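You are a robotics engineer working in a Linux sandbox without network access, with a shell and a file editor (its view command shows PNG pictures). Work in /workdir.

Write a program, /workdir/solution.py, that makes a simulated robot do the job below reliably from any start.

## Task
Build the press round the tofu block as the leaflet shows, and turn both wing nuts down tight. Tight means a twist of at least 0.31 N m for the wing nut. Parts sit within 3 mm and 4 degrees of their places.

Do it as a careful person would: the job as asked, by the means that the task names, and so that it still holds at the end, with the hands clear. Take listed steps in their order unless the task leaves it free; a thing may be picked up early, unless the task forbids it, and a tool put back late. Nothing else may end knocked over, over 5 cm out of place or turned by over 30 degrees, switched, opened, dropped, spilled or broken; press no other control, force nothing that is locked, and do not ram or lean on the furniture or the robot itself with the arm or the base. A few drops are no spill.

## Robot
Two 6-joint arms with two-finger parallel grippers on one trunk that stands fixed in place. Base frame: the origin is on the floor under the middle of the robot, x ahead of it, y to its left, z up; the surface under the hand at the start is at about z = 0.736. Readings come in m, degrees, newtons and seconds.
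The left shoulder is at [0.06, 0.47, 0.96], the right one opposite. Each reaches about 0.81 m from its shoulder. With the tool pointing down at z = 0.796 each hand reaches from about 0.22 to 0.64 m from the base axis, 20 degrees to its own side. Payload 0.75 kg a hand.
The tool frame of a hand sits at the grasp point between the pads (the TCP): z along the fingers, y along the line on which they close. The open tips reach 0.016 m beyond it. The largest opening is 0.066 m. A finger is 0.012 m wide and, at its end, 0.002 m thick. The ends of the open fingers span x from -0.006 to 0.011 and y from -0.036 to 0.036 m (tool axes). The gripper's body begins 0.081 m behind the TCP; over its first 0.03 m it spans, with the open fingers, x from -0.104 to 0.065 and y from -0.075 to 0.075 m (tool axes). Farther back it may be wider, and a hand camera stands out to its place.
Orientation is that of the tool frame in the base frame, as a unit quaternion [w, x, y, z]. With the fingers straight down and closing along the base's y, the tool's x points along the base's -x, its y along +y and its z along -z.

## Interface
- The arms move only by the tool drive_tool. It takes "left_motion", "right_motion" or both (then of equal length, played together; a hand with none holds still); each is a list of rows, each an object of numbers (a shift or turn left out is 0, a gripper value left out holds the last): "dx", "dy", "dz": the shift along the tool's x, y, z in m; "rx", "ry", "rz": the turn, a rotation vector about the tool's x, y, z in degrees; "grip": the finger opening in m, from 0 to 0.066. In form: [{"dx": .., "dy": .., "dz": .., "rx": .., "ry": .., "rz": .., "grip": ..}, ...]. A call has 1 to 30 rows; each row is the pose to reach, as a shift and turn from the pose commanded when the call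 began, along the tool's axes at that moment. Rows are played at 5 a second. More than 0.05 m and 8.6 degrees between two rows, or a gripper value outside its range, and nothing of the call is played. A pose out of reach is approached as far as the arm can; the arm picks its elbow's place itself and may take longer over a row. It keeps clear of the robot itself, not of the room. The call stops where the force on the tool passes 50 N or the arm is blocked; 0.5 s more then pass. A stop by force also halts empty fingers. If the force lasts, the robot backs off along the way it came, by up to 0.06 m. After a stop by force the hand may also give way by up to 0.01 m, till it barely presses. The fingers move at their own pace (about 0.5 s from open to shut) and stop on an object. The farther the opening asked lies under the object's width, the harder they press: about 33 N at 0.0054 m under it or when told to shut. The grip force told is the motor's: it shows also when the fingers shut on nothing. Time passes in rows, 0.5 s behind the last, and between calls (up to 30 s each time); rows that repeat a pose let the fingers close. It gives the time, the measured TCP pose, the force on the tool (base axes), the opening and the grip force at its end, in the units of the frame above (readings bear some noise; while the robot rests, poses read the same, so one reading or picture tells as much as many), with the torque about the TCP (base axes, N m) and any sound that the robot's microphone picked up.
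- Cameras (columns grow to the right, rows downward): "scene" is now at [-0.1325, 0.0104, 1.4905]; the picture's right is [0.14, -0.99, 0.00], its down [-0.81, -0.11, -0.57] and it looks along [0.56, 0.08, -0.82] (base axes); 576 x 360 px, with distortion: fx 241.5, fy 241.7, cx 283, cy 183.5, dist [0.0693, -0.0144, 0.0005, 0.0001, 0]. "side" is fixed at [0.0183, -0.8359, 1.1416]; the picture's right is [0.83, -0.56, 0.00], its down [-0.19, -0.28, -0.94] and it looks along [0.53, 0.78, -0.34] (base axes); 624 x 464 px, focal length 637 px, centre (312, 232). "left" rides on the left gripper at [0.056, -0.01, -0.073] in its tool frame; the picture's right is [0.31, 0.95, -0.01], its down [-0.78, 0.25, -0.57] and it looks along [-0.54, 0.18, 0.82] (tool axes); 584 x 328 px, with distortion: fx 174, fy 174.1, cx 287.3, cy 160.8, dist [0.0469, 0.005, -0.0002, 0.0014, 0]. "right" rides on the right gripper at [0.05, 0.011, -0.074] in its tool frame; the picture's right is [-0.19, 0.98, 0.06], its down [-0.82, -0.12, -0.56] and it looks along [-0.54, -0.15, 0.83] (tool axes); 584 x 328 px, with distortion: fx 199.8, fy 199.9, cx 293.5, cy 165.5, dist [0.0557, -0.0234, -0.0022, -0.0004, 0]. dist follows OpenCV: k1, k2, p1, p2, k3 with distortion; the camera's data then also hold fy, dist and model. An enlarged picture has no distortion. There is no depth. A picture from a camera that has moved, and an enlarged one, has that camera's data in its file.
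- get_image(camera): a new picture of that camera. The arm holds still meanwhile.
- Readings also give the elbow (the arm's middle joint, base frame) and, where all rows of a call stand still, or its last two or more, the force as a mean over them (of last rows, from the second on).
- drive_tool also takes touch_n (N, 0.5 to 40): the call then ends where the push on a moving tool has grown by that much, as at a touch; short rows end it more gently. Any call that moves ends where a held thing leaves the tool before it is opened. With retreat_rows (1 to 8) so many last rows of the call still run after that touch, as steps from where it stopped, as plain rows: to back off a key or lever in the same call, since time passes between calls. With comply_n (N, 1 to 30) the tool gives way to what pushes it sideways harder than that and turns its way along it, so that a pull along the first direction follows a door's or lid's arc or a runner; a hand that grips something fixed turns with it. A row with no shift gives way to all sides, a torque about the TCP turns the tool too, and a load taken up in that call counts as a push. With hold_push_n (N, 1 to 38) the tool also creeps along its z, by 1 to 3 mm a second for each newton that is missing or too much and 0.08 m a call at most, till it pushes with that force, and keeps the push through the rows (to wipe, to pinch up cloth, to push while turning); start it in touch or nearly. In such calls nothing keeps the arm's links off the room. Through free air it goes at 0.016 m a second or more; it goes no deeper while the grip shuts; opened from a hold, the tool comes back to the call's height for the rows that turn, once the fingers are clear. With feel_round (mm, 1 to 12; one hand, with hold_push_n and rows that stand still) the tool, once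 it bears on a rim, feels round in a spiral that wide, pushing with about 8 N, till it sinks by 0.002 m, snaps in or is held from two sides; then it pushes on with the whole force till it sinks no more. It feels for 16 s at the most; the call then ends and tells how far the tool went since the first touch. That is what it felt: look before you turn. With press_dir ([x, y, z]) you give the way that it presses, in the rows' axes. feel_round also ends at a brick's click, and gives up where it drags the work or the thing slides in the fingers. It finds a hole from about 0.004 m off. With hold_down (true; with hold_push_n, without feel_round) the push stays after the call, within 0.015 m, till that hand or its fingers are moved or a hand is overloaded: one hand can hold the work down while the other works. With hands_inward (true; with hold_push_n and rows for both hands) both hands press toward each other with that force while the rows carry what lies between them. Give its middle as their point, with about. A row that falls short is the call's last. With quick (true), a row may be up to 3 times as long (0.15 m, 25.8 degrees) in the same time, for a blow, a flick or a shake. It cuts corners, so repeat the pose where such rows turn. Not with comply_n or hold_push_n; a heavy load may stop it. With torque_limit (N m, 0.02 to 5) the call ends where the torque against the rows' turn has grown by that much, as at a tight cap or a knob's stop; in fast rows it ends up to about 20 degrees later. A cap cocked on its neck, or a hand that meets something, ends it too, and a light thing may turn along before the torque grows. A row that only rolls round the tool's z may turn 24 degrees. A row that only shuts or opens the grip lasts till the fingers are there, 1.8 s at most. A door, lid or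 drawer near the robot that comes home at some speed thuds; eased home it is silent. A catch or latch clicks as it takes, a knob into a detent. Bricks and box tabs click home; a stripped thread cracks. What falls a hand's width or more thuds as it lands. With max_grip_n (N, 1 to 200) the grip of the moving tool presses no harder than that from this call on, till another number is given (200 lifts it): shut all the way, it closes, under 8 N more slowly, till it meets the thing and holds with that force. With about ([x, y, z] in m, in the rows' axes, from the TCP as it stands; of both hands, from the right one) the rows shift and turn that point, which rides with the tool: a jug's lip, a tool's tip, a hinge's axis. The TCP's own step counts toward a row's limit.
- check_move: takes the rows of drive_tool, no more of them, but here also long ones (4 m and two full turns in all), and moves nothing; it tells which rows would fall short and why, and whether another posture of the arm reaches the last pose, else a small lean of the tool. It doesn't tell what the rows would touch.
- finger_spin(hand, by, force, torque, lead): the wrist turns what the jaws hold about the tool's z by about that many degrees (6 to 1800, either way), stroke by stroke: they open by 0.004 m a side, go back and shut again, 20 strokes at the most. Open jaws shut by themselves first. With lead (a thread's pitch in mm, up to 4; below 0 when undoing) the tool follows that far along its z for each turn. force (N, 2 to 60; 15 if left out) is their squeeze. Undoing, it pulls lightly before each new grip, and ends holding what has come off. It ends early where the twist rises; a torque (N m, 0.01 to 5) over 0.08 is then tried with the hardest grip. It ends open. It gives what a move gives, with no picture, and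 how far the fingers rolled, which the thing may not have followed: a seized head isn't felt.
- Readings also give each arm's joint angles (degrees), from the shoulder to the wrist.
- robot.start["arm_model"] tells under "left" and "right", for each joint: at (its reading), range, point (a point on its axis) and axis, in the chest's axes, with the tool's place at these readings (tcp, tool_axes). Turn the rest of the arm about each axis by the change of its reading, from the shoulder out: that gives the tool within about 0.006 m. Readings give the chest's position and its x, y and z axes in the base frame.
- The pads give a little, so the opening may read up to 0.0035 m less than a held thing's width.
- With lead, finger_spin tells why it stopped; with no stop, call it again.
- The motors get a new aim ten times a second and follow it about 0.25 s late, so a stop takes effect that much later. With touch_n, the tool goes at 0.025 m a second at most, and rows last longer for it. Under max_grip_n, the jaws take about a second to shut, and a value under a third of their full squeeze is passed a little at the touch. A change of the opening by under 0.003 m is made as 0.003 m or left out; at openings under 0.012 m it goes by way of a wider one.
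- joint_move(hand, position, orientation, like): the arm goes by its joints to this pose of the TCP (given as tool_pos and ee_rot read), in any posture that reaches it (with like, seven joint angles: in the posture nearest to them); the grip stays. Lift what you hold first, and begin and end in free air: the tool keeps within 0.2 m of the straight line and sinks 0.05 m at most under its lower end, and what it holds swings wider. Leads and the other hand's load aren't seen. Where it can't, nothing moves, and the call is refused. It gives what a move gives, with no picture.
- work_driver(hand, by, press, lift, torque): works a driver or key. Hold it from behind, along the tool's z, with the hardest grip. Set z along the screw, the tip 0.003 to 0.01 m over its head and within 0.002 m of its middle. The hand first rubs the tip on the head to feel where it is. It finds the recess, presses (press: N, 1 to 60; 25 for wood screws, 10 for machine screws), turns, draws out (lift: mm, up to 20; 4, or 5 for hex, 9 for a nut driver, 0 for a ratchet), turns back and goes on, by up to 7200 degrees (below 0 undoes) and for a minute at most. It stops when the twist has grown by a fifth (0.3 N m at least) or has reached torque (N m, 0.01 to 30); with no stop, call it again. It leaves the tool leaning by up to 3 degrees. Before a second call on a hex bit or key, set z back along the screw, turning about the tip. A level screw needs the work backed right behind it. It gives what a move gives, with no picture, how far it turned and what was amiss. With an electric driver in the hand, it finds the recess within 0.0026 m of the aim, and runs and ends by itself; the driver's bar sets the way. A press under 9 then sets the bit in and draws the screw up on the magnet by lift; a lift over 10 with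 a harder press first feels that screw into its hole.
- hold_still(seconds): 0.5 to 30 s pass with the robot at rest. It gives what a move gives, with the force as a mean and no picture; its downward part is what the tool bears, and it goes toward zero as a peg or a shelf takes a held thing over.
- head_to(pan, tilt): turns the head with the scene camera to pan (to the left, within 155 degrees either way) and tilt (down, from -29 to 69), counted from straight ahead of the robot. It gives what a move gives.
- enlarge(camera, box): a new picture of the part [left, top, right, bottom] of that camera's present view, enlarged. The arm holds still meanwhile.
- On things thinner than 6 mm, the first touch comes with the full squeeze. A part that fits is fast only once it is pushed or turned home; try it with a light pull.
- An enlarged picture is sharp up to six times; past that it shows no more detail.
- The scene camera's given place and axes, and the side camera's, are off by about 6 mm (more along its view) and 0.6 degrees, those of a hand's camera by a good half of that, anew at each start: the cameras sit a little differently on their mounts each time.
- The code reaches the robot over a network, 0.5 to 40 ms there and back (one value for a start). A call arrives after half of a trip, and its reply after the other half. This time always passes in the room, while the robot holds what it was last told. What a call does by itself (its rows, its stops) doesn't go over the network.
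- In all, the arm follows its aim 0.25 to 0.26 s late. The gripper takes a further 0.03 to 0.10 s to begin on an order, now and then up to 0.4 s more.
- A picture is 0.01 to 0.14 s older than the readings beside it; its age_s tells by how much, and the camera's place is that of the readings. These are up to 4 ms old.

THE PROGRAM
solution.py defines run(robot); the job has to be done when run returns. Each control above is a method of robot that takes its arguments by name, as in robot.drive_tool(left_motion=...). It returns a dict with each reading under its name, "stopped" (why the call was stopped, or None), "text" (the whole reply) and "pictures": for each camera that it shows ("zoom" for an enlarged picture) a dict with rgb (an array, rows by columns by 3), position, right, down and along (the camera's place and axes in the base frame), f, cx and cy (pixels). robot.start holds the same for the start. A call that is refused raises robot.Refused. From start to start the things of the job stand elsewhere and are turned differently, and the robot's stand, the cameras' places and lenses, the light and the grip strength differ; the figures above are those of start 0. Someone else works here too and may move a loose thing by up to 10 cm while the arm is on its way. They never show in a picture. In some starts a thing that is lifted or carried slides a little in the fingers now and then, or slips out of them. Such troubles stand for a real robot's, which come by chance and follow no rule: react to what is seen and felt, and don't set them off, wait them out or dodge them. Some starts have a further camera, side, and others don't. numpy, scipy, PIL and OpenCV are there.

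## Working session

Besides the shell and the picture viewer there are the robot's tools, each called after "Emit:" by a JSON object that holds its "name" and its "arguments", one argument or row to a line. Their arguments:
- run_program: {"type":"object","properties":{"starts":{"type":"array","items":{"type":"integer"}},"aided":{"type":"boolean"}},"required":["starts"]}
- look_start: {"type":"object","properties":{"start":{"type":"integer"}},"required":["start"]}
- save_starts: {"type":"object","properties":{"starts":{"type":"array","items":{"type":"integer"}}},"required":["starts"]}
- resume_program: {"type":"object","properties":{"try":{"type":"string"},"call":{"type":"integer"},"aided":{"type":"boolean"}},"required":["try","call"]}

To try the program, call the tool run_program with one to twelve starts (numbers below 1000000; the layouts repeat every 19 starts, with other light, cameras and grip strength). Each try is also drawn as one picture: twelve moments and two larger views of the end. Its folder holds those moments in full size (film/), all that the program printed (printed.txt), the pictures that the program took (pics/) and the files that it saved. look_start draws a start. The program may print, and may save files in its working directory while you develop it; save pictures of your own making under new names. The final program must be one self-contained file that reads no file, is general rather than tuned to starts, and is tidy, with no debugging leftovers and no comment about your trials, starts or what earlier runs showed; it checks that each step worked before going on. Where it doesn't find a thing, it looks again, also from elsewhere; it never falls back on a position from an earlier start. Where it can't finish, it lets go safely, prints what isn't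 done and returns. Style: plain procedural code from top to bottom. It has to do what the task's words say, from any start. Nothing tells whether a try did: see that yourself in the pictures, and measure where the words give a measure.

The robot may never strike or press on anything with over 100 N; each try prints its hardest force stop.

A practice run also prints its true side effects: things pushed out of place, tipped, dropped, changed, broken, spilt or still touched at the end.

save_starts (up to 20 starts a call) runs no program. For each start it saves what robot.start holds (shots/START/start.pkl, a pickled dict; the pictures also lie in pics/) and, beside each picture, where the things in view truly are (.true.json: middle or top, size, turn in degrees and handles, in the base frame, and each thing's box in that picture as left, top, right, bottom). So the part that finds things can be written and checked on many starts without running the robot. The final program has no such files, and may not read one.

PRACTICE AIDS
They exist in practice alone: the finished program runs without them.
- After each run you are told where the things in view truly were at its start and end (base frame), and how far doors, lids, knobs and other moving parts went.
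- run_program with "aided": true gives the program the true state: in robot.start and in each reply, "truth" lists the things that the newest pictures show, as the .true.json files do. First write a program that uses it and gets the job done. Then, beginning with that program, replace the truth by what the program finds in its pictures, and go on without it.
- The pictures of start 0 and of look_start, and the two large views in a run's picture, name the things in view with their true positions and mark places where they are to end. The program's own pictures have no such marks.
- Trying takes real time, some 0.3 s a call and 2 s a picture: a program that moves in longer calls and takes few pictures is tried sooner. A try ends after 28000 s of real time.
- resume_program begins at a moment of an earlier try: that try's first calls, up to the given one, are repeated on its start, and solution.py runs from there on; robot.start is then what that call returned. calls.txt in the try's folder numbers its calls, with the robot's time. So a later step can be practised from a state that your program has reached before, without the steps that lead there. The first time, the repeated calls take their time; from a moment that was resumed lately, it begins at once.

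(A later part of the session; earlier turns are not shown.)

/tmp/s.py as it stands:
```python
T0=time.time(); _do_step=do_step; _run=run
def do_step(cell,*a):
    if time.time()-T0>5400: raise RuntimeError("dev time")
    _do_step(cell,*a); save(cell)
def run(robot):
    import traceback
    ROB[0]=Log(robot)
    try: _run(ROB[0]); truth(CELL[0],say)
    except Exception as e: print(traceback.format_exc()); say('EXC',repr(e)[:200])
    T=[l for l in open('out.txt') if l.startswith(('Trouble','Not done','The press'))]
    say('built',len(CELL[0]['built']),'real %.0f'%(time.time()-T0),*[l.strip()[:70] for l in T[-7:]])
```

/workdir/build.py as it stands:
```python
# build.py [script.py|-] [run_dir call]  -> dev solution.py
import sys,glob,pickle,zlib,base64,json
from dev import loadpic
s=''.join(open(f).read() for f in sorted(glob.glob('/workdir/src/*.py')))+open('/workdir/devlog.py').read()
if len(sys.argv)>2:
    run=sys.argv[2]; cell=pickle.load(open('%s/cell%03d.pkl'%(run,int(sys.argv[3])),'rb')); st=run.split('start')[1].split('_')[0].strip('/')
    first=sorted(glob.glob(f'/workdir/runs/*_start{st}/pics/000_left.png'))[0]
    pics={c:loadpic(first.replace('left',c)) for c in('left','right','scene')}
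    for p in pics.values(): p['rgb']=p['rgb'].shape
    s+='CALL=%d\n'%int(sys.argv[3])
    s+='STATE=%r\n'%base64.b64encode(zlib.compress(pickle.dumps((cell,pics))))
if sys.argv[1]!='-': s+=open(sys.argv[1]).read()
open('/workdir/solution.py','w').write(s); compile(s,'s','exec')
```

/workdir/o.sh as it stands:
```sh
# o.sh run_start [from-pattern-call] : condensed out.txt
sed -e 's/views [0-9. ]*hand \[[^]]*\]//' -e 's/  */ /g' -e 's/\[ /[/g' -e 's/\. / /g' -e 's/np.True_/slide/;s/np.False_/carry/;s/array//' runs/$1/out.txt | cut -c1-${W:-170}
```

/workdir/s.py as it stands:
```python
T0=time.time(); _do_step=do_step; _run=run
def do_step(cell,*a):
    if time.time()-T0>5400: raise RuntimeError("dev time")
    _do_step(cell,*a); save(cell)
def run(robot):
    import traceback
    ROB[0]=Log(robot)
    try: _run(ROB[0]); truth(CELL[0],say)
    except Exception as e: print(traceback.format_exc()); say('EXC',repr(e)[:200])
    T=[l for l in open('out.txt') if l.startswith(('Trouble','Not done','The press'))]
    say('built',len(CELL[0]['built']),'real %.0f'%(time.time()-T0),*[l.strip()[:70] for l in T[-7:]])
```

Emit:
{"name": "resume_program", "arguments": {
  "try": "039_start173",
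  "call": 78,
  "aided": true
}}

```text
start 173: the program ran to its end; ended at 196 s after 5 calls; force stops 0; side effects: none; picture: runs/042_start173/film.png
truly, at the start (base frame, m): press base middle [0.456, -0.023, 0.799], turned -90.0 degrees; tofu block middle [0.61, -0.089, 0.756], turned 83.0 degrees; narrow side board middle [0.397, 0.241, 0.743], turned -80.0 degrees; narrow side board middle [0.499, 0.255, 0.743], turned -100.0 degrees; wide end board middle [0.379, -0.238, 0.752], turned -19.0 degrees; wide end board middle [0.491, -0.262, 0.752], turned 12.0 degrees; wide side board middle [0.57, 0.228, 0.752], turned -77.0 degrees; wide side board middle [0.633, 0.193, 0.752], turned -93.0 degrees; narrow end board middle [0.497, -0.348, 0.743], turned -9.0 degrees; narrow end board middle [0.37, -0.39, 0.743], turned 21.0 degrees; pressing plate middle [0.618, -0.271, 0.749], turned -92.0 degrees; cross bar middle [0.667, 0.14, 0.742], turned -96.0 degrees; press collar middle [0.486, 0.398, 0.738], turned -73.0 degrees; press collar middle [0.675, 0.36, 0.738], turned -86.0 degrees; wing nut middle [0.47, -0.447, 0.743], turned -65.0 degrees; wing nut middle [0.753, -0.348, 0.743], turned -31.0 degrees
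truly, at the end (base frame, m): press base middle [0.346, -0.038, 0.799], turned -91.0 degrees; tofu block middle [0.61, -0.089, 0.756], turned 83.0 degrees; narrow side board middle [0.397, 0.241, 0.743], turned -80.0 degrees; narrow side board middle [0.499, 0.255, 0.743], turned -100.0 degrees; wide end board middle [0.379, -0.238, 0.752], turned -19.0 degrees; wide end board middle [0.491, -0.262, 0.752], turned 12.0 degrees; wide side board middle [0.57, 0.228, 0.752], turned -77.0 degrees; wide side board middle [0.633, 0.193, 0.752], turned -93.0 degrees; narrow end board middle [0.497, -0.348, 0.743], turned -9.0 degrees; narrow end board middle [0.37, -0.39, 0.743], turned 21.0 degrees; pressing plate middle [0.618, -0.271, 0.749], turned -92.0 degrees; cross bar middle [0.667, 0.14, 0.742], turned -96.0 degrees; press collar middle [0.486, 0.398, 0.738], turned -73.0 degrees; press collar middle [0.675, 0.36, 0.738], turned -86.0 degrees; wing nut middle [0.47, -0.447, 0.743], turned -65.0 degrees; wing nut middle [0.753, -0.348, 0.743], turned -31.0 degrees
[array([ 36.5, -20.1, 118.8,   0.3,  81.3,  36.6]), array([-36.9, -20. , 118.9,  -0.2,  81.3, -37. ])]
```

```bash
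cd /workdir && export PYTHONPATH=$PYTHONPATH:/workdir && python build.py s.py && python lint.py solution.py
```

```text
UNDEFINED STATE in new_cell
UNUSED begin
```

Emit:
{"name": "run_program", "arguments": {
  "starts": [193,194,195,196,197,198,209,210,211,212,213,214],
  "aided": true
}}

```text
start 193: the program ran to its end; ended at 2085 s after 1472 calls; force stops 0; side effects: none; picture: runs/043_start193/film.png
truly, at the start (base frame, m): press base middle [0.497, 0.027, 0.818], turned -94.0 degrees; tofu block middle [0.661, 0.044, 0.772], turned -98.0 degrees; narrow side board middle [0.38, 0.29, 0.758], turned -133.0 degrees; narrow side board middle [0.496, 0.26, 0.758], turned -65.0 degrees; wide end board middle [0.472, -0.18, 0.768], turned 16.0 degrees; wide end board middle [0.542, -0.22, 0.768], turned 3.0 degrees; wide side board middle [0.551, 0.288, 0.768], turned -78.0 degrees; wide side board middle [0.599, 0.251, 0.768], turned -86.0 degrees; narrow end board middle [0.521, -0.27, 0.758], turned 18.0 degrees; narrow end board middle [0.445, -0.324, 0.758], turned -7.0 degrees; pressing plate middle [0.708, -0.196, 0.765], turned -101.0 degrees; cross bar middle [0.687, 0.328, 0.757], turned -98.0 degrees; press collar middle [0.531, 0.491, 0.753], turned -78.0 degrees; press collar middle [0.447, 0.453, 0.753], turned -108.0 degrees; wing nut middle [0.562, -0.353, 0.758], turned -30.0 degrees; wing nut middle [0.69, -0.345, 0.758], turned -39.0 degrees
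truly, at the end (base frame, m): press base middle [0.35, -0.032, 0.818], turned -89.0 degrees; tofu block middle [0.349, -0.032, 0.795], turned -90.0 degrees; narrow side board middle [0.315, -0.033, 0.78], turned -89.0 degrees; narrow side board middle [0.386, -0.033, 0.78], turned 91.0 degrees; wide end board middle [0.351, -0.102, 0.791], turned -180.0 degrees; wide end board middle [0.35, 0.036, 0.791], turned 1.0 degrees; wide side board middle [0.314, -0.033, 0.811], turned 90.0 degrees; wide side board middle [0.386, -0.033, 0.811], turned -90.0 degrees; narrow end board middle [0.35, 0.036, 0.821], turned 0.0 degrees; narrow end board middle [0.351, -0.102, 0.821], turned 0.0 degrees; pressing plate middle [0.349, -0.031, 0.833], turned -89.0 degrees; cross bar middle [0.349, -0.031, 0.859], turned -89.0 degrees; press collar middle [0.352, -0.137, 0.874], turned 105.0 degrees; press collar middle [0.349, 0.075, 0.874], turned -173.0 degrees; wing nut middle [0.352, -0.138, 0.889], turned -135.0 degrees; wing nut middle [0.349, 0.074, 0.889], turned -142.0 degrees
   TRUE yaw -89.0 t 1.2 ns 0.9 ns 1.8 we 1.3 we 1.6 ws 0.4 ws 1.6 ne 1.6 ne 1.4 p 1.6 b 1.6 c 0.8 c 1.5 n 0.6 n 1.0
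built 15 real 2869 The press is built and both nuts are tight.

start 194: the program ran to its end; ended at 2361 s after 1632 calls; force stops 0; side effects: none; picture: runs/043_start194/film.png
truly, at the start (base frame, m): press base middle [0.491, -0.061, 0.813], turned -93.0 degrees; tofu block middle [0.642, -0.031, 0.765], turned 88.0 degrees; narrow side board middle [0.466, 0.24, 0.751], turned -112.0 degrees; narrow side board middle [0.513, 0.211, 0.751], turned -95.0 degrees; wide end board middle [0.564, -0.236, 0.761], turned 4.0 degrees; wide end board middle [0.568, -0.28, 0.761], turned 6.0 degrees; wide side board middle [0.568, 0.262, 0.761], turned -84.0 degrees; wide side board middle [0.631, 0.193, 0.761], turned -78.0 degrees; narrow end board middle [0.552, -0.323, 0.751], turned -2.0 degrees; narrow end board middle [0.489, -0.382, 0.751], turned -48.0 degrees; pressing plate middle [0.738, -0.262, 0.758], turned -89.0 degrees; cross bar middle [0.687, 0.246, 0.75], turned -89.0 degrees; press collar middle [0.643, 0.396, 0.745], turned -65.0 degrees; press collar middle [0.485, 0.42, 0.745], turned -80.0 degrees; wing nut middle [0.57, -0.41, 0.751], turned -38.0 degrees; wing nut middle [0.671, -0.285, 0.751], turned -39.0 degrees
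truly, at the end (base frame, m): press base middle [0.354, -0.028, 0.813], turned -96.0 degrees; tofu block middle [0.354, -0.029, 0.789], turned 84.0 degrees; narrow side board middle [0.391, -0.033, 0.774], turned -96.0 degrees; narrow side board middle [0.318, -0.025, 0.774], turned -96.0 degrees; wide end board middle [0.347, -0.099, 0.784], turned 174.0 degrees; wide end board middle [0.362, 0.041, 0.784], turned -6.0 degrees; wide side board middle [0.317, -0.025, 0.805], turned 84.0 degrees; wide side board middle [0.391, -0.033, 0.805], turned -96.0 degrees; narrow end board middle [0.362, 0.041, 0.816], turned -7.0 degrees; narrow end board middle [0.347, -0.099, 0.816], turned -7.0 degrees; pressing plate middle [0.354, -0.028, 0.828], turned -96.0 degrees; cross bar middle [0.353, -0.027, 0.855], turned -96.0 degrees; press collar middle [0.343, -0.135, 0.87], turned 159.0 degrees; press collar middle [0.365, 0.081, 0.87], turned -160.0 degrees; wing nut middle [0.343, -0.136, 0.885], turned -75.0 degrees; wing nut middle [0.365, 0.08, 0.885], turned -88.0 degrees
   TRUE yaw -96.0 t 1.1 ns 1.3 ns 0.9 we 0.8 we 1.5 ws 1.0 ws 1.2 ne 1.6 ne 0.9 p 0.3 b 1.5 c 1.4 c 1.1 n 0.4 n 0.4
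built 15 real 3162 Trouble: stopped in row 6 (left hand): the held thing left the tool; t Trouble: the wide side has slid in the fingers. Trouble: stopped in row 7 (left hand): the held thing left the tool; t The press is built and both nuts are tight.

start 195: the program ran to its end; ended at 2259 s after 1570 calls; force stops 0; side effects: none; picture: runs/043_start195/film.png
truly, at the start (base frame, m): press base middle [0.457, -0.027, 0.807], turned -102.0 degrees; tofu block middle [0.629, -0.054, 0.761], turned 79.0 degrees; narrow side board middle [0.449, 0.251, 0.748], turned -90.0 degrees; narrow side board middle [0.5, 0.235, 0.748], turned -97.0 degrees; wide end board middle [0.418, -0.238, 0.758], turned 8.0 degrees; wide end board middle [0.562, -0.21, 0.758], turned 35.0 degrees; wide side board middle [0.564, 0.235, 0.758], turned -93.0 degrees; wide side board middle [0.617, 0.264, 0.758], turned -96.0 degrees; narrow end board middle [0.62, -0.274, 0.748], turned 52.0 degrees; narrow end board middle [0.435, -0.309, 0.748], turned -41.0 degrees; pressing plate middle [0.719, -0.206, 0.755], turned -66.0 degrees; cross bar middle [0.676, 0.197, 0.747], turned -92.0 degrees; press collar middle [0.629, 0.376, 0.742], turned -103.0 degrees; press collar middle [0.526, 0.378, 0.742], turned -56.0 degrees; wing nut middle [0.55, -0.43, 0.748], turned -32.0 degrees; wing nut middle [0.763, -0.367, 0.748], turned -60.0 degrees
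truly, at the end (base frame, m): press base middle [0.353, -0.031, 0.807], turned -91.0 degrees; tofu block middle [0.354, -0.031, 0.784], turned 89.0 degrees; narrow side board middle [0.389, -0.032, 0.77], turned 89.0 degrees; narrow side board middle [0.319, -0.03, 0.77], turned -91.0 degrees; wide end board middle [0.355, 0.037, 0.78], turned -1.0 degrees; wide end board middle [0.353, -0.099, 0.78], turned 179.0 degrees; wide side board middle [0.318, -0.03, 0.8], turned -91.0 degrees; wide side board middle [0.389, -0.031, 0.8], turned -91.0 degrees; narrow end board middle [0.352, -0.098, 0.81], turned 179.0 degrees; narrow end board middle [0.355, 0.037, 0.81], turned 179.0 degrees; pressing plate middle [0.353, -0.03, 0.821], turned -91.0 degrees; cross bar middle [0.354, -0.03, 0.848], turned -92.0 degrees; press collar middle [0.351, -0.135, 0.862], turned -115.0 degrees; press collar middle [0.357, 0.074, 0.862], turned 26.0 degrees; wing nut middle [0.351, -0.135, 0.877], turned 5.0 degrees; wing nut middle [0.356, 0.074, 0.877], turned -166.0 degrees
   TRUE yaw -91.0 t 1.2 ns 1.2 ns 1.4 we 1.1 we 1.4 ws 0.7 ws 1.0 ne 0.9 ne 0.9 p 1.0 b 1.4 c 0.6 c !(-0.7 2.2 0.5 -0) n 0.5 n 1.4
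built 15 real 3064 The press is built and both nuts are tight.

start 196: the program ran to its end; ended at 2208 s after 1596 calls; force stops 0; side effects: none; picture: runs/043_start196/film.png
truly, at the start (base frame, m): press base middle [0.492, -0.068, 0.813], turned -80.0 degrees; tofu block middle [0.644, -0.077, 0.768], turned 92.0 degrees; narrow side board middle [0.442, 0.191, 0.754], turned -94.0 degrees; narrow side board middle [0.483, 0.218, 0.754], turned -99.0 degrees; wide end board middle [0.514, -0.218, 0.764], turned 3.0 degrees; wide end board middle [0.474, -0.263, 0.764], turned -23.0 degrees; wide side board middle [0.57, 0.241, 0.764], turned -98.0 degrees; wide side board middle [0.63, 0.201, 0.764], turned -87.0 degrees; narrow end board middle [0.511, -0.34, 0.754], turned -13.0 degrees; narrow end board middle [0.5, -0.404, 0.754], turned -3.0 degrees; pressing plate middle [0.638, -0.274, 0.761], turned -71.0 degrees; cross bar middle [0.699, 0.21, 0.753], turned -80.0 degrees; press collar middle [0.499, 0.366, 0.749], turned -82.0 degrees; press collar middle [0.57, 0.376, 0.749], turned -82.0 degrees; wing nut middle [0.647, -0.468, 0.754], turned -97.0 degrees; wing nut middle [0.575, -0.435, 0.754], turned -98.0 degrees
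truly, at the end (base frame, m): press base middle [0.343, -0.028, 0.813], turned -91.0 degrees; tofu block middle [0.342, -0.029, 0.79], turned 89.0 degrees; narrow side board middle [0.378, -0.029, 0.776], turned -91.0 degrees; narrow side board middle [0.308, -0.028, 0.776], turned -91.0 degrees; wide end board middle [0.341, -0.095, 0.786], turned 179.0 degrees; wide end board middle [0.344, 0.038, 0.786], turned 179.0 degrees; wide side board middle [0.308, -0.028, 0.806], turned -91.0 degrees; wide side board middle [0.378, -0.029, 0.806], turned -91.0 degrees; narrow end board middle [0.344, 0.038, 0.816], turned -1.0 degrees; narrow end board middle [0.341, -0.095, 0.816], turned -1.0 degrees; pressing plate middle [0.342, -0.029, 0.827], turned -91.0 degrees; cross bar middle [0.344, -0.027, 0.853], turned -91.0 degrees; press collar middle [0.345, 0.075, 0.867], turned -124.0 degrees; press collar middle [0.342, -0.131, 0.867], turned -83.0 degrees; wing nut middle [0.345, 0.074, 0.882], turned -136.0 degrees; wing nut middle [0.341, -0.131, 0.882], turned 36.0 degrees
   TRUE yaw -91.0 t 1.4 ns 0.7 ns 0.8 we 0.9 we 0.7 ws 0.7 ws 0.5 ne 0.8 ne 0.9 p 1.4 b 1.5 c 0.7 c 1.1 n 0.8 n 0.8
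built 15 real 2971 Trouble: the wide end does not go into its place. The press is built and both nuts are tight.

start 197: the program ran to its end; ended at 2577 s after 1818 calls; force stops 0; side effects: none; picture: runs/043_start197/film.png
truly, at the start (base frame, m): press base middle [0.473, -0.073, 0.821], turned -100.0 degrees; tofu block middle [0.612, -0.112, 0.774], turned 95.0 degrees; narrow side board middle [0.436, 0.186, 0.76], turned -99.0 degrees; narrow side board middle [0.495, 0.2, 0.76], turned -97.0 degrees; wide end board middle [0.421, -0.241, 0.77], turned 6.0 degrees; wide end board middle [0.402, -0.306, 0.77], turned 1.0 degrees; wide side board middle [0.592, 0.159, 0.77], turned -87.0 degrees; wide side board middle [0.641, 0.218, 0.77], turned -103.0 degrees; narrow end board middle [0.526, -0.349, 0.76], turned -6.0 degrees; narrow end board middle [0.473, -0.385, 0.76], turned -18.0 degrees; pressing plate middle [0.634, -0.302, 0.767], turned -76.0 degrees; cross bar middle [0.701, 0.199, 0.759], turned -99.0 degrees; press collar middle [0.472, 0.353, 0.755], turned -101.0 degrees; press collar middle [0.57, 0.356, 0.755], turned -139.0 degrees; wing nut middle [0.587, -0.478, 0.76], turned -12.0 degrees; wing nut middle [0.644, -0.465, 0.76], turned -103.0 degrees
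truly, at the end (base frame, m): press base middle [0.346, -0.034, 0.821], turned -91.0 degrees; tofu block middle [0.346, -0.034, 0.797], turned 88.0 degrees; narrow side board middle [0.31, -0.033, 0.782], turned 89.0 degrees; narrow side board middle [0.382, -0.035, 0.782], turned 89.0 degrees; wide end board middle [0.346, -0.104, 0.793], turned 179.0 degrees; wide end board middle [0.347, 0.035, 0.793], turned 179.0 degrees; wide side board middle [0.383, -0.035, 0.814], turned -91.0 degrees; wide side board middle [0.31, -0.034, 0.814], turned -91.0 degrees; narrow end board middle [0.347, 0.035, 0.824], turned -1.0 degrees; narrow end board middle [0.345, -0.104, 0.824], turned -1.0 degrees; pressing plate middle [0.346, -0.035, 0.835], turned -91.0 degrees; cross bar middle [0.345, -0.034, 0.862], turned -91.0 degrees; press collar middle [0.343, -0.14, 0.876], turned 138.0 degrees; press collar middle [0.348, 0.073, 0.876], turned -103.0 degrees; wing nut middle [0.344, -0.141, 0.892], turned 174.0 degrees; wing nut middle [0.348, 0.072, 0.892], turned -6.0 degrees
   TRUE yaw -91.0 t 0.0 ns 0.4 ns 0.4 we 1.3 we 0.5 ws 0.9 ws 0.8 ne 0.9 ne 0.9 p 1.2 b 1.1 c 1.4 c 0.4 n 0.7 n 1.0
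built 15 real 3530 Trouble: the wide end does not go into its place. Trouble: the narrow end sits badly in the fingers. Trouble: the dish is not where it was. Trouble: the dish has been moved. Trouble: the dish has been moved. Not done: the dish is not back in its place.

start 198: the program ran to its end; ended at 2131 s after 1490 calls; force stops 0; side effects: none; picture: runs/043_start198/film.png
truly, at the start (base frame, m): press base middle [0.545, -0.009, 0.8], turned -105.0 degrees; tofu block middle [0.671, -0.09, 0.755], turned -92.0 degrees; narrow side board middle [0.426, 0.132, 0.741], turned -86.0 degrees; narrow side board middle [0.527, 0.234, 0.741], turned -97.0 degrees; wide end board middle [0.505, -0.188, 0.751], turned 21.0 degrees; wide end board middle [0.496, -0.27, 0.751], turned 41.0 degrees; wide side board middle [0.581, 0.231, 0.751], turned -101.0 degrees; wide side board middle [0.636, 0.224, 0.751], turned -90.0 degrees; narrow end board middle [0.509, -0.355, 0.741], turned -15.0 degrees; narrow end board middle [0.551, -0.439, 0.741], turned -6.0 degrees; pressing plate middle [0.676, -0.277, 0.748], turned -48.0 degrees; cross bar middle [0.702, 0.211, 0.74], turned -84.0 degrees; press collar middle [0.571, 0.357, 0.736], turned -44.0 degrees; press collar middle [0.524, 0.392, 0.736], turned -72.0 degrees; wing nut middle [0.727, -0.431, 0.741], turned -76.0 degrees; wing nut middle [0.655, -0.441, 0.741], turned -82.0 degrees
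truly, at the end (base frame, m): press base middle [0.353, -0.029, 0.8], turned -91.0 degrees; tofu block middle [0.353, -0.029, 0.777], turned -91.0 degrees; narrow side board middle [0.388, -0.029, 0.763], turned -91.0 degrees; narrow side board middle [0.317, -0.029, 0.763], turned -91.0 degrees; wide end board middle [0.354, 0.038, 0.773], turned -1.0 degrees; wide end board middle [0.352, -0.096, 0.773], turned 179.0 degrees; wide side board middle [0.318, -0.028, 0.793], turned -91.0 degrees; wide side board middle [0.388, -0.029, 0.793], turned -91.0 degrees; narrow end board middle [0.352, -0.096, 0.803], turned -1.0 degrees; narrow end board middle [0.354, 0.039, 0.803], turned -1.0 degrees; pressing plate middle [0.353, -0.029, 0.814], turned 89.0 degrees; cross bar middle [0.354, -0.029, 0.84], turned -90.0 degrees; press collar middle [0.354, 0.074, 0.854], turned -42.0 degrees; press collar middle [0.352, -0.133, 0.854], turned 9.0 degrees; wing nut middle [0.354, 0.075, 0.869], turned 50.0 degrees; wing nut middle [0.352, -0.132, 0.869], turned 43.0 degrees
   TRUE yaw -91.0 t 0.0 ns 0.7 ns 1.5 we 0.2 we 0.2 ws 0.4 ws 0.6 ne 0.2 ne 1.0 p 0.0 b 1.0 c 0.8 c 1.3 n 1.3 n 0.8
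built 15 real 2838 Trouble: the wide side sits badly in the fingers. Trouble: the nut has shifted. The press is built and both nuts are tight.

start 209: the program ran to its end; ended at 1896 s after 1318 calls; force stops 0; side effects: none; picture: runs/043_start209/film.png
truly, at the start (base frame, m): press base middle [0.459, -0.061, 0.808], turned -88.0 degrees; tofu block middle [0.627, -0.06, 0.761], turned 99.0 degrees; narrow side board middle [0.411, 0.181, 0.747], turned -97.0 degrees; narrow side board middle [0.48, 0.213, 0.747], turned -110.0 degrees; wide end board middle [0.433, -0.247, 0.757], turned 7.0 degrees; wide end board middle [0.39, -0.29, 0.757], turned -25.0 degrees; wide side board middle [0.57, 0.168, 0.757], turned -94.0 degrees; wide side board middle [0.616, 0.169, 0.757], turned -90.0 degrees; narrow end board middle [0.426, -0.342, 0.747], turned 5.0 degrees; narrow end board middle [0.474, -0.399, 0.747], turned -6.0 degrees; pressing plate middle [0.624, -0.236, 0.754], turned -63.0 degrees; cross bar middle [0.69, 0.232, 0.746], turned -107.0 degrees; press collar middle [0.517, 0.362, 0.742], turned -59.0 degrees; press collar middle [0.544, 0.313, 0.742], turned -84.0 degrees; wing nut middle [0.487, -0.465, 0.747], turned -88.0 degrees; wing nut middle [0.627, -0.422, 0.747], turned -55.0 degrees
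truly, at the end (base frame, m): press base middle [0.345, -0.039, 0.808], turned -92.0 degrees; tofu block middle [0.345, -0.038, 0.784], turned 88.0 degrees; narrow side board middle [0.308, -0.038, 0.769], turned 88.0 degrees; narrow side board middle [0.381, -0.041, 0.769], turned -92.0 degrees; wide end board middle [0.342, -0.108, 0.78], turned -2.0 degrees; wide end board middle [0.347, 0.03, 0.78], turned -2.0 degrees; wide side board middle [0.308, -0.038, 0.8], turned -92.0 degrees; wide side board middle [0.381, -0.041, 0.8], turned -92.0 degrees; narrow end board middle [0.342, -0.108, 0.811], turned -2.0 degrees; narrow end board middle [0.347, 0.03, 0.811], turned -2.0 degrees; pressing plate middle [0.345, -0.039, 0.822], turned -93.0 degrees; cross bar middle [0.344, -0.038, 0.849], turned -92.0 degrees; press collar middle [0.34, -0.145, 0.863], turned -16.0 degrees; press collar middle [0.348, 0.067, 0.863], turned -139.0 degrees; wing nut middle [0.341, -0.145, 0.879], turned -109.0 degrees; wing nut middle [0.349, 0.067, 0.878], turned 96.0 degrees
   TRUE yaw -92.0 t 1.0 ns 1.3 ns 0.9 we 0.7 we 0.5 ws 1.2 ws 1.0 ne 0.6 ne 0.4 p 0.1 b 1.4 c 1.3 c 0.8 n 0.4 n 0.4
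built 15 real 2654 The press is built and both nuts are tight.

start 210: the program ran to its end; ended at 2434 s after 1647 calls; force stops 0; side effects: none; picture: runs/043_start210/film.png
truly, at the start (base frame, m): press base middle [0.482, -0.063, 0.823], turned -101.0 degrees; tofu block middle [0.67, -0.082, 0.774], turned 102.0 degrees; narrow side board middle [0.451, 0.187, 0.759], turned -87.0 degrees; narrow side board middle [0.527, 0.252, 0.759], turned -100.0 degrees; wide end board middle [0.526, -0.24, 0.77], turned 2.0 degrees; wide end board middle [0.466, -0.296, 0.77], turned -13.0 degrees; wide side board middle [0.583, 0.189, 0.77], turned -97.0 degrees; wide side board middle [0.638, 0.149, 0.77], turned -90.0 degrees; narrow end board middle [0.516, -0.34, 0.759], turned 10.0 degrees; narrow end board middle [0.614, -0.387, 0.759], turned -6.0 degrees; pressing plate middle [0.646, -0.292, 0.766], turned -105.0 degrees; cross bar middle [0.721, 0.155, 0.758], turned -95.0 degrees; press collar middle [0.642, 0.281, 0.753], turned -95.0 degrees; press collar middle [0.728, 0.327, 0.753], turned -49.0 degrees; wing nut middle [0.702, -0.362, 0.759], turned -64.0 degrees; wing nut middle [0.614, -0.439, 0.759], turned -96.0 degrees
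truly, at the end (base frame, m): press base middle [0.339, -0.034, 0.823], turned -91.0 degrees; tofu block middle [0.34, -0.033, 0.798], turned 90.0 degrees; narrow side board middle [0.378, -0.035, 0.783], turned -91.0 degrees; narrow side board middle [0.303, -0.034, 0.783], turned -91.0 degrees; wide end board middle [0.339, -0.107, 0.793], turned 179.0 degrees; wide end board middle [0.341, 0.038, 0.793], turned 179.0 degrees; wide side board middle [0.302, -0.033, 0.815], turned -91.0 degrees; wide side board middle [0.378, -0.035, 0.815], turned -91.0 degrees; narrow end board middle [0.339, -0.106, 0.826], turned -1.0 degrees; narrow end board middle [0.341, 0.039, 0.826], turned -1.0 degrees; pressing plate middle [0.34, -0.033, 0.838], turned -90.0 degrees; cross bar middle [0.34, -0.032, 0.866], turned -91.0 degrees; press collar middle [0.341, 0.079, 0.881], turned -64.0 degrees; press collar middle [0.338, -0.144, 0.881], turned -34.0 degrees; wing nut middle [0.341, 0.078, 0.897], turned 95.0 degrees; wing nut middle [0.338, -0.145, 0.897], turned 95.0 degrees
   TRUE yaw -91.0 t 1.4 ns 1.7 ns 1.5 we 1.5 we 0.8 ws 0.9 ws 1.3 ne 1.3 ne 1.0 p 1.4 b 2.2 c 1.9 c 1.5 n 0.9 n 0.9
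built 15 real 3198 Trouble: stopped in row 12 (right hand): the held thing left the tool; Trouble: the bar has been moved. The press is built and both nuts are tight.

start 211: the program ran to its end; ended at 2113 s after 1517 calls; force stops 0; side effects: none; picture: runs/043_start211/film.png
truly, at the start (base frame, m): press base middle [0.456, -0.023, 0.799], turned -90.0 degrees; tofu block middle [0.61, -0.089, 0.756], turned 83.0 degrees; narrow side board middle [0.397, 0.241, 0.743], turned -80.0 degrees; narrow side board middle [0.499, 0.255, 0.743], turned -100.0 degrees; wide end board middle [0.379, -0.238, 0.752], turned -19.0 degrees; wide end board middle [0.491, -0.262, 0.752], turned 12.0 degrees; wide side board middle [0.57, 0.228, 0.752], turned -77.0 degrees; wide side board middle [0.633, 0.193, 0.752], turned -93.0 degrees; narrow end board middle [0.497, -0.348, 0.743], turned -9.0 degrees; narrow end board middle [0.37, -0.39, 0.743], turned 21.0 degrees; pressing plate middle [0.618, -0.271, 0.749], turned -92.0 degrees; cross bar middle [0.667, 0.14, 0.742], turned -96.0 degrees; press collar middle [0.486, 0.398, 0.738], turned -73.0 degrees; press collar middle [0.675, 0.36, 0.738], turned -86.0 degrees; wing nut middle [0.47, -0.447, 0.743], turned -65.0 degrees; wing nut middle [0.753, -0.348, 0.743], turned -31.0 degrees
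truly, at the end (base frame, m): press base middle [0.345, -0.035, 0.799], turned -91.0 degrees; tofu block middle [0.346, -0.036, 0.777], turned 88.0 degrees; narrow side board middle [0.312, -0.035, 0.764], turned 88.0 degrees; narrow side board middle [0.379, -0.037, 0.764], turned -92.0 degrees; wide end board middle [0.347, 0.029, 0.773], turned 179.0 degrees; wide end board middle [0.344, -0.1, 0.773], turned -2.0 degrees; wide side board middle [0.312, -0.035, 0.793], turned -92.0 degrees; wide side board middle [0.379, -0.037, 0.793], turned -92.0 degrees; narrow end board middle [0.348, 0.028, 0.802], turned -1.0 degrees; narrow end board middle [0.344, -0.101, 0.802], turned -2.0 degrees; pressing plate middle [0.345, -0.035, 0.813], turned -92.0 degrees; cross bar middle [0.345, -0.035, 0.838], turned -91.0 degrees; press collar middle [0.347, 0.063, 0.851], turned -76.0 degrees; press collar middle [0.343, -0.135, 0.851], turned -104.0 degrees; wing nut middle [0.343, -0.134, 0.866], turned -125.0 degrees; wing nut middle [0.348, 0.064, 0.866], turned -111.0 degrees
   TRUE yaw -91.0 t 1.4 ns 0.7 ns 1.6 we 1.0 we 0.6 ws 1.0 ws 1.5 ne !(1.4 1.9 0.3 0) ne 1.6 p 0.5 b 0.2 c 1.3 c 1.1 n 0.4 n 1.3
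built 15 real 2855 The press is built and both nuts are tight.

start 212: the program ran to its end; ended at 2119 s after 1492 calls; force stops 0; side effects: none; picture: runs/043_start212/film.png
truly, at the start (base frame, m): press base middle [0.497, 0.027, 0.818], turned -94.0 degrees; tofu block middle [0.661, 0.044, 0.772], turned -98.0 degrees; narrow side board middle [0.38, 0.29, 0.758], turned -133.0 degrees; narrow side board middle [0.496, 0.261, 0.758], turned -65.0 degrees; wide end board middle [0.472, -0.18, 0.768], turned 16.0 degrees; wide end board middle [0.542, -0.22, 0.768], turned 3.0 degrees; wide side board middle [0.551, 0.288, 0.768], turned -78.0 degrees; wide side board middle [0.598, 0.251, 0.768], turned -86.0 degrees; narrow end board middle [0.521, -0.27, 0.758], turned 18.0 degrees; narrow end board middle [0.445, -0.324, 0.758], turned -7.0 degrees; pressing plate middle [0.708, -0.195, 0.765], turned -100.0 degrees; cross bar middle [0.687, 0.328, 0.757], turned -98.0 degrees; press collar middle [0.531, 0.491, 0.753], turned -78.0 degrees; press collar middle [0.447, 0.453, 0.753], turned -108.0 degrees; wing nut middle [0.562, -0.353, 0.758], turned -30.0 degrees; wing nut middle [0.69, -0.345, 0.758], turned -39.0 degrees
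truly, at the end (base frame, m): press base middle [0.353, -0.028, 0.818], turned -91.0 degrees; tofu block middle [0.354, -0.029, 0.795], turned -91.0 degrees; narrow side board middle [0.317, -0.028, 0.78], turned -91.0 degrees; narrow side board middle [0.389, -0.029, 0.78], turned 89.0 degrees; wide end board middle [0.354, 0.04, 0.791], turned 180.0 degrees; wide end board middle [0.352, -0.097, 0.791], turned 180.0 degrees; wide side board middle [0.317, -0.029, 0.811], turned -91.0 degrees; wide side board middle [0.389, -0.029, 0.811], turned -91.0 degrees; narrow end board middle [0.354, 0.04, 0.821], turned 0.0 degrees; narrow end board middle [0.352, -0.098, 0.821], turned 0.0 degrees; pressing plate middle [0.353, -0.029, 0.833], turned -91.0 degrees; cross bar middle [0.353, -0.03, 0.859], turned -91.0 degrees; press collar middle [0.351, -0.135, 0.874], turned 124.0 degrees; press collar middle [0.355, 0.077, 0.874], turned -61.0 degrees; wing nut middle [0.351, -0.134, 0.889], turned -149.0 degrees; wing nut middle [0.355, 0.078, 0.889], turned -135.0 degrees
   TRUE yaw -91.0 t 1.6 ns 1.0 ns 0.8 we 1.0 we 0.7 ws 1.6 ws 0.4 ne 1.1 ne 1.4 p 1.3 b 2.1 c 1.2 c 0.9 n 0.6 n 0.6
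built 15 real 2956 The press is built and both nuts are tight.

start 213: the program ran to its end; ended at 2119 s after 1437 calls; force stops 0; side effects: none; picture: runs/043_start213/film.png
truly, at the start (base frame, m): press base middle [0.491, -0.061, 0.813], turned -93.0 degrees; tofu block middle [0.642, -0.031, 0.765], turned 88.0 degrees; narrow side board middle [0.466, 0.24, 0.751], turned -112.0 degrees; narrow side board middle [0.513, 0.21, 0.751], turned -95.0 degrees; wide end board middle [0.564, -0.236, 0.761], turned 4.0 degrees; wide end board middle [0.568, -0.28, 0.761], turned 6.0 degrees; wide side board middle [0.568, 0.262, 0.761], turned -84.0 degrees; wide side board middle [0.631, 0.193, 0.761], turned -78.0 degrees; narrow end board middle [0.552, -0.323, 0.751], turned -2.0 degrees; narrow end board middle [0.489, -0.383, 0.751], turned -48.0 degrees; pressing plate middle [0.737, -0.262, 0.758], turned -89.0 degrees; cross bar middle [0.687, 0.246, 0.75], turned -89.0 degrees; press collar middle [0.643, 0.395, 0.745], turned -65.0 degrees; press collar middle [0.485, 0.42, 0.745], turned -80.0 degrees; wing nut middle [0.57, -0.411, 0.751], turned -38.0 degrees; wing nut middle [0.671, -0.285, 0.751], turned -39.0 degrees
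truly, at the end (base frame, m): press base middle [0.351, -0.031, 0.813], turned -92.0 degrees; tofu block middle [0.349, -0.031, 0.789], turned 88.0 degrees; narrow side board middle [0.387, -0.032, 0.774], turned -92.0 degrees; narrow side board middle [0.314, -0.03, 0.774], turned -92.0 degrees; wide end board middle [0.348, -0.101, 0.784], turned 178.0 degrees; wide end board middle [0.353, 0.04, 0.784], turned -2.0 degrees; wide side board middle [0.314, -0.029, 0.805], turned -92.0 degrees; wide side board middle [0.388, -0.032, 0.805], turned -92.0 degrees; narrow end board middle [0.353, 0.04, 0.816], turned -2.0 degrees; narrow end board middle [0.349, -0.101, 0.816], turned -2.0 degrees; pressing plate middle [0.351, -0.03, 0.828], turned -92.0 degrees; cross bar middle [0.351, -0.032, 0.855], turned -92.0 degrees; press collar middle [0.348, -0.14, 0.87], turned -65.0 degrees; press collar middle [0.354, 0.078, 0.87], turned -152.0 degrees; wing nut middle [0.347, -0.14, 0.885], turned -4.0 degrees; wing nut middle [0.354, 0.077, 0.885], turned -3.0 degrees
   TRUE yaw -92.0 t 2.0 ns 0.6 ns 0.6 we 0.8 we 0.6 ws 0.8 ws 0.4 ne 0.9 ne 1.0 p 1.1 b 1.1 c 1.0 c 1.0 n 0.5 n 0.9
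built 15 real 2819 Trouble: stopped in row 7 (left hand): the held thing left the tool; t The press is built and both nuts are tight.

start 214: the program ran to its end; ended at 2102 s after 1477 calls; force stops 0; side effects: none; picture: runs/043_start214/film.png
truly, at the start (base frame, m): press base middle [0.457, -0.027, 0.807], turned -102.0 degrees; tofu block middle [0.629, -0.054, 0.761], turned 79.0 degrees; narrow side board middle [0.449, 0.251, 0.748], turned -90.0 degrees; narrow side board middle [0.5, 0.235, 0.748], turned -97.0 degrees; wide end board middle [0.418, -0.238, 0.758], turned 8.0 degrees; wide end board middle [0.562, -0.21, 0.758], turned 35.0 degrees; wide side board middle [0.564, 0.235, 0.758], turned -93.0 degrees; wide side board middle [0.617, 0.264, 0.758], turned -96.0 degrees; narrow end board middle [0.62, -0.274, 0.748], turned 52.0 degrees; narrow end board middle [0.435, -0.309, 0.748], turned -41.0 degrees; pressing plate middle [0.719, -0.206, 0.755], turned -66.0 degrees; cross bar middle [0.676, 0.197, 0.747], turned -92.0 degrees; press collar middle [0.629, 0.376, 0.742], turned -103.0 degrees; press collar middle [0.526, 0.378, 0.742], turned -56.0 degrees; wing nut middle [0.55, -0.43, 0.748], turned -32.0 degrees; wing nut middle [0.763, -0.367, 0.748], turned -60.0 degrees
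truly, at the end (base frame, m): press base middle [0.352, -0.035, 0.807], turned -90.0 degrees; tofu block middle [0.351, -0.034, 0.784], turned 90.0 degrees; narrow side board middle [0.388, -0.036, 0.77], turned -90.0 degrees; narrow side board middle [0.317, -0.035, 0.77], turned -90.0 degrees; wide end board middle [0.353, 0.032, 0.78], turned 0.0 degrees; wide end board middle [0.352, -0.103, 0.78], turned 180.0 degrees; wide side board middle [0.317, -0.036, 0.8], turned -90.0 degrees; wide side board middle [0.388, -0.036, 0.8], turned -90.0 degrees; narrow end board middle [0.352, -0.103, 0.81], turned 180.0 degrees; narrow end board middle [0.352, 0.032, 0.81], turned 179.0 degrees; pressing plate middle [0.351, -0.034, 0.821], turned -90.0 degrees; cross bar middle [0.352, -0.033, 0.848], turned -89.0 degrees; press collar middle [0.352, -0.138, 0.862], turned 138.0 degrees; press collar middle [0.352, 0.07, 0.862], turned -149.0 degrees; wing nut middle [0.352, -0.139, 0.877], turned 37.0 degrees; wing nut middle [0.352, 0.07, 0.877], turned 62.0 degrees
   TRUE yaw -90.0 t 1.6 ns 1.6 ns 0.8 we 1.4 we 0.9 ws 1.2 ws 1.3 ne 0.5 ne 0.8 p 1.5 b 2.0 c 1.3 c 1.3 n 0.8 n 1.3
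built 15 real 2848 The press is built and both nuts are tight.
```

```bash
cd /workdir && export PYTHONPATH=$PYTHONPATH:/workdir; W=150 ./o.sh 043_start197 | grep -n -i -E "dish" | head -60; python tt.py '043_start197' 'tofu dish' | head -5; cat tt.py | head -20
```

```text
8: dish [0.72, 0.78, 0.91, 0.65, 0.91, 0.86, 0.81, 0.88, 0.89, 0.81]
17:PLAN dish 13.1 right at [-54 38 7.] tilt 34 lean -22 w3 o13 (slide, ([-80.5, -53.2, 0 , 0 , 0 , 30 ]))
18: [91] look dish m 0.79/140 moved [-0.1 0.2 0 0 0 -0.3]
19: [91] look dish m 0.81/141 moved [-0.2 0.2 0 0 0 -0.4]
20: [91] look dish m 0.63/103 moved [-2.5 -0.5 0 0 0 7.7]
21: [91] look dish m 0.79/138 moved [-0.2 -34.6 0 0 0 -1.8]
29: review tofu 0.98 [19.9 -1 -14 ] dish 0.83 [16.2 -1 -12.9]
223: review dish 0.70 [0 0 0.]
517: review dish 0.70 [0 0 0.]
600: review bar 1.00 [31.5 -10.3 13.5] dish 0.70 [0 0 0.]
782: review dish 0.70 [0 0 0.]
834: review dish 0.70 [0 0 0.]
835:DISH 0.5259994804720256 at [-69 12 6.] tilt -0 lean -12 w3 o29 [-0 -0 0 0 0 0.]
836: [1178] look dish m 0.42/257 moved [-0.6 2.2 0 0 0 0.3]
837: [1178] look dish m 0.47/262 moved [0.5 2.5 0 0 0 1 ]
838: [1178] look dish m 0.52/271 moved [-1.7 27.1 0 0 0 2.6]
839: [1178] look dish m 0.22/229 moved [4.2 -11.6 0 0 0 -0.1]
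840:Trouble: the dish is not where it was.
841: review dish 0.70 [0 0 0.]
843: review dish 0.70 [0 0 0.]
844:DISH 0.6361446680207672 at [-69 -12 6.] tilt -0 lean -24 w3 o29 [-0 -0 0 0 0 0.]
845: [1189] look dish m 0.22/272 moved [-0.6 2.3 0 0 0 -0 ]
846: [1189] look dish m 0.72/239 moved [12.7 -12 0 0 0 0.1]
847: [1189] look dish m 0.65/252 moved [1.3 27.1 0 0 0 -2 ]
848: [1189] look dish m 0.63/258 moved [18.6 -27.9 0 0 0 0.2]
849:Trouble: the dish has been moved.
850: review dish 0.70 [0 0 0.]
852: review dish 0.70 [0 0 0.]
853:DISH 0.6501711053101875 at [0 38 6.] tilt 24 lean -0 w3 o29 [-0 -0 0 0 0 0.]
854: [1200] look dish m 0.53/244 moved [-7.2 -2.5 0 0 0 -0 ]
855: [1200] look dish m 0.73/240 moved [-7.7 16.4 0 0 0 0 ]
856: [1200] look dish m 0.40/234 moved [2.2 -7.9 0 0 0 -1.9]
857: [1200] look dish m 0.73/240 moved [4.3 -16.4 0 0 0 0 ]
858:Trouble: the dish has been moved.
859: review dish 0.70 [0 0 0.]
1204:Not done: the dish is not back in its place.
1206:built 15 real 3530 Trouble: the wide end does not go into its place Trouble: the narrow end sits badly in the fingers Trouble: the dish is not where i
# tt.py glob name : true offset of a part over the steps (mean over samples), base axes
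import re,sys
from dev import *
for run in sorted(glob.glob('runs/'+sys.argv[1])):
    marks=[]; n=0
    for l in open(run+'/out.txt'):
        m=re.match(r'\s+\[(\d+)\] look',l)
        if m: n=int(m[1])
        w=l.split()
        if 'PLACED' in l and w[1] in('plate','bar','collar'): marks.append((n,w[1][0]))
        if 'PLACED narrow end' in l: marks.append((n,'ne'))
        if 'PLACED wide side' in l: marks=[(n,'ws')]
        if 'PULL' in l: marks.append((n,'n'))
        if 'STROKE' in l: k=sum(x[1] in 'w.' for x in marks); marks.append((n,'T' if 'tips' in l else 'w' if k%6==5 else '.'))
    marks=[m for m in marks if m[1]!='.']+[(1e9,'end')]; S=[]
    for nm,k,r in loadlog(run):
        T={t['name']:t for t in r.get('truth') or []}
        if 'press base' in T and sys.argv[2] in T:
            d=(np.array(T[sys.argv[2]]['centre'])-T['press base']['centre'])*1e3; S.append((r['n'],d[1],-d[0]))
    S=np.array(S)Traceback (most recent call last):
  File "/workdir/tt.py", line 21, in <module>
    print(run[14:],*['%s(%.1f %.1f)'%(b[1],*S[(S[:,0]>a[0])&(S[:,0]<=b[0]),1:].mean(0)) for a,b in zip(marks,marks[1:]) if ((S[:,0]>a[0])&(S[:,0]<=b[0])).any()])
                                                                                                                             ~^^^^^
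IndexError: too many indices for array: array is 1-dimensional, but 2 were indexed
```

```bash
cd /workdir && for r in 196 197; do echo == $r; W=130 ./o.sh 043_start$r | grep -B42 -E "^Trouble: the wide end does not" | grep -v -E "checkpoint" | awk 'NR<=20 || NR>40' | head -30; done
```

```text
== 196
 sink 13.5 [-0.2 -0.6 12.6 -0.4 0.3 0.1]
 sink 11.3 [0.7 0.2 12.6 -0.2 0 -0.1]
 sink 9.1 [-0 -0.5 11.4 -0.4 0.3 -0.1]
 sink 6.9 [0.3 0.1 10.8 -0.2 0.2 -0 ]
 rub [0.2 0.1 10.6 -0.3 0.2 -0 ]
 centre [-0 0.1 0.1 -0.2 0.2 -0 ] 0.2
 [242] look wide end m 0.94/134 moved [0.2 -0.1 -0.2 -0.3 -0.1 0.1]
 centre [-0.2 0.3 0.4 -0.1 0.1 -0 ] 0.4
 [245] look wide end m 0.96/139 moved [0.2 -0 -0.1 -0.3 -0.6 0 ]
 centre [0.2 -1 -0.7 -0.2 0 0.1] 1.3
 centre [-0.7 0.5 -0.4 0.2 0.3 -0 ] 1.1
 centre [-0.9 0.3 -0.4 0.2 0.3 -0.1] 1.3
 centre [-0.9 0.3 -0.4 0.2 0.3 -0.1] 1.3
 centre [-0.1 -0.2 -0.5 -0 0.1 0.2] 0.5
 sink 20.3 [-0.3 0.6 21.1 0.2 0.2 -0.1]
 sink 18.1 [0.3 1.4 20.4 0.4 0.1 -0.1]
 sink 15.9 [-0.6 0.5 17.4 0.2 0.4 0.3]
 sink 13.7 [-1.5 -0.2 13.4 -0.2 0.7 0.1]
 sink 11.5 [-1.3 -0.3 11.2 -0.3 0.8 0.1]
 sink 9.3 [-0.5 0.6 10.4 -0 0.5 0.1]
 rub [0.1 0.3 2.4 0.1 0.6 -0 ]
 centre [0.2 0.3 -0.7 0.2 0.7 -0.1] 0.6
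Trouble: the wide end does not go into its place.
== 197
 sink -0.5 [0.2 0.1 2.3 -0.7 1 0.3]
 rub [0.2 0.2 2.3 -0.7 1 0.3]
 centre [1 0.9 0.8 -0.3 0.6 0.3] 0.8
 centre [0.2 0.3 1 -0.5 0.8 0.3] 0.6
 sink 5.2 [0.1 0.4 4.5 -0.5 0.9 0.2]
 sink 3.0 [-0.2 -0.1 2.2 -0.7 1.1 0.2]
 sink 0.8 [0.5 0.8 2.2 -0.4 0.8 0.2]
 sink -1.4 [0.7 1 2.2 -0.4 0.8 0.2]
 rub [0.9 1.2 2.2 -0.3 0.7 0.2]
 centre [1.1 1.3 1.1 -0.3 0.7 0.2] 1.2
 centre [0.8 1 1 -0.4 0.7 0.2] 0.8
 [297] look wide end m 0.94/144 moved [-0 -0 0.1 0 -0.2 -0.3]
 centre [-0.6 -0.2 -1 -0.3 0.5 -0.2] 1.1
 [300] look wide end m 0.94/160 moved [-0.1 0.1 0.2 0 0.4 -0 ]
 centre [0.9 2.1 2.2 0.2 -0.3 -0 ] 2.6
 centre [0 0.8 2.1 -0.1 -0 0.2] 0.7
 sink 23.8 [-0.2 0.2 23.6 -0.4 0 0.1]
 sink 21.6 [-0.5 -0.3 21.1 -0.6 0.2 0.1]
 sink 19.4 [-0.1 0.1 19.8 -0.5 0.2 -0 ]
 sink 17.2 [0.6 0.8 17.4 -0.4 0.1 -0 ]
 rub [-0.1 0.3 2.4 -1 0.8 0.1]
 centre [0.2 0.6 -0.8 -0.9 0.6 0.2] 0.5
Trouble: the wide end does not go into its place.
```

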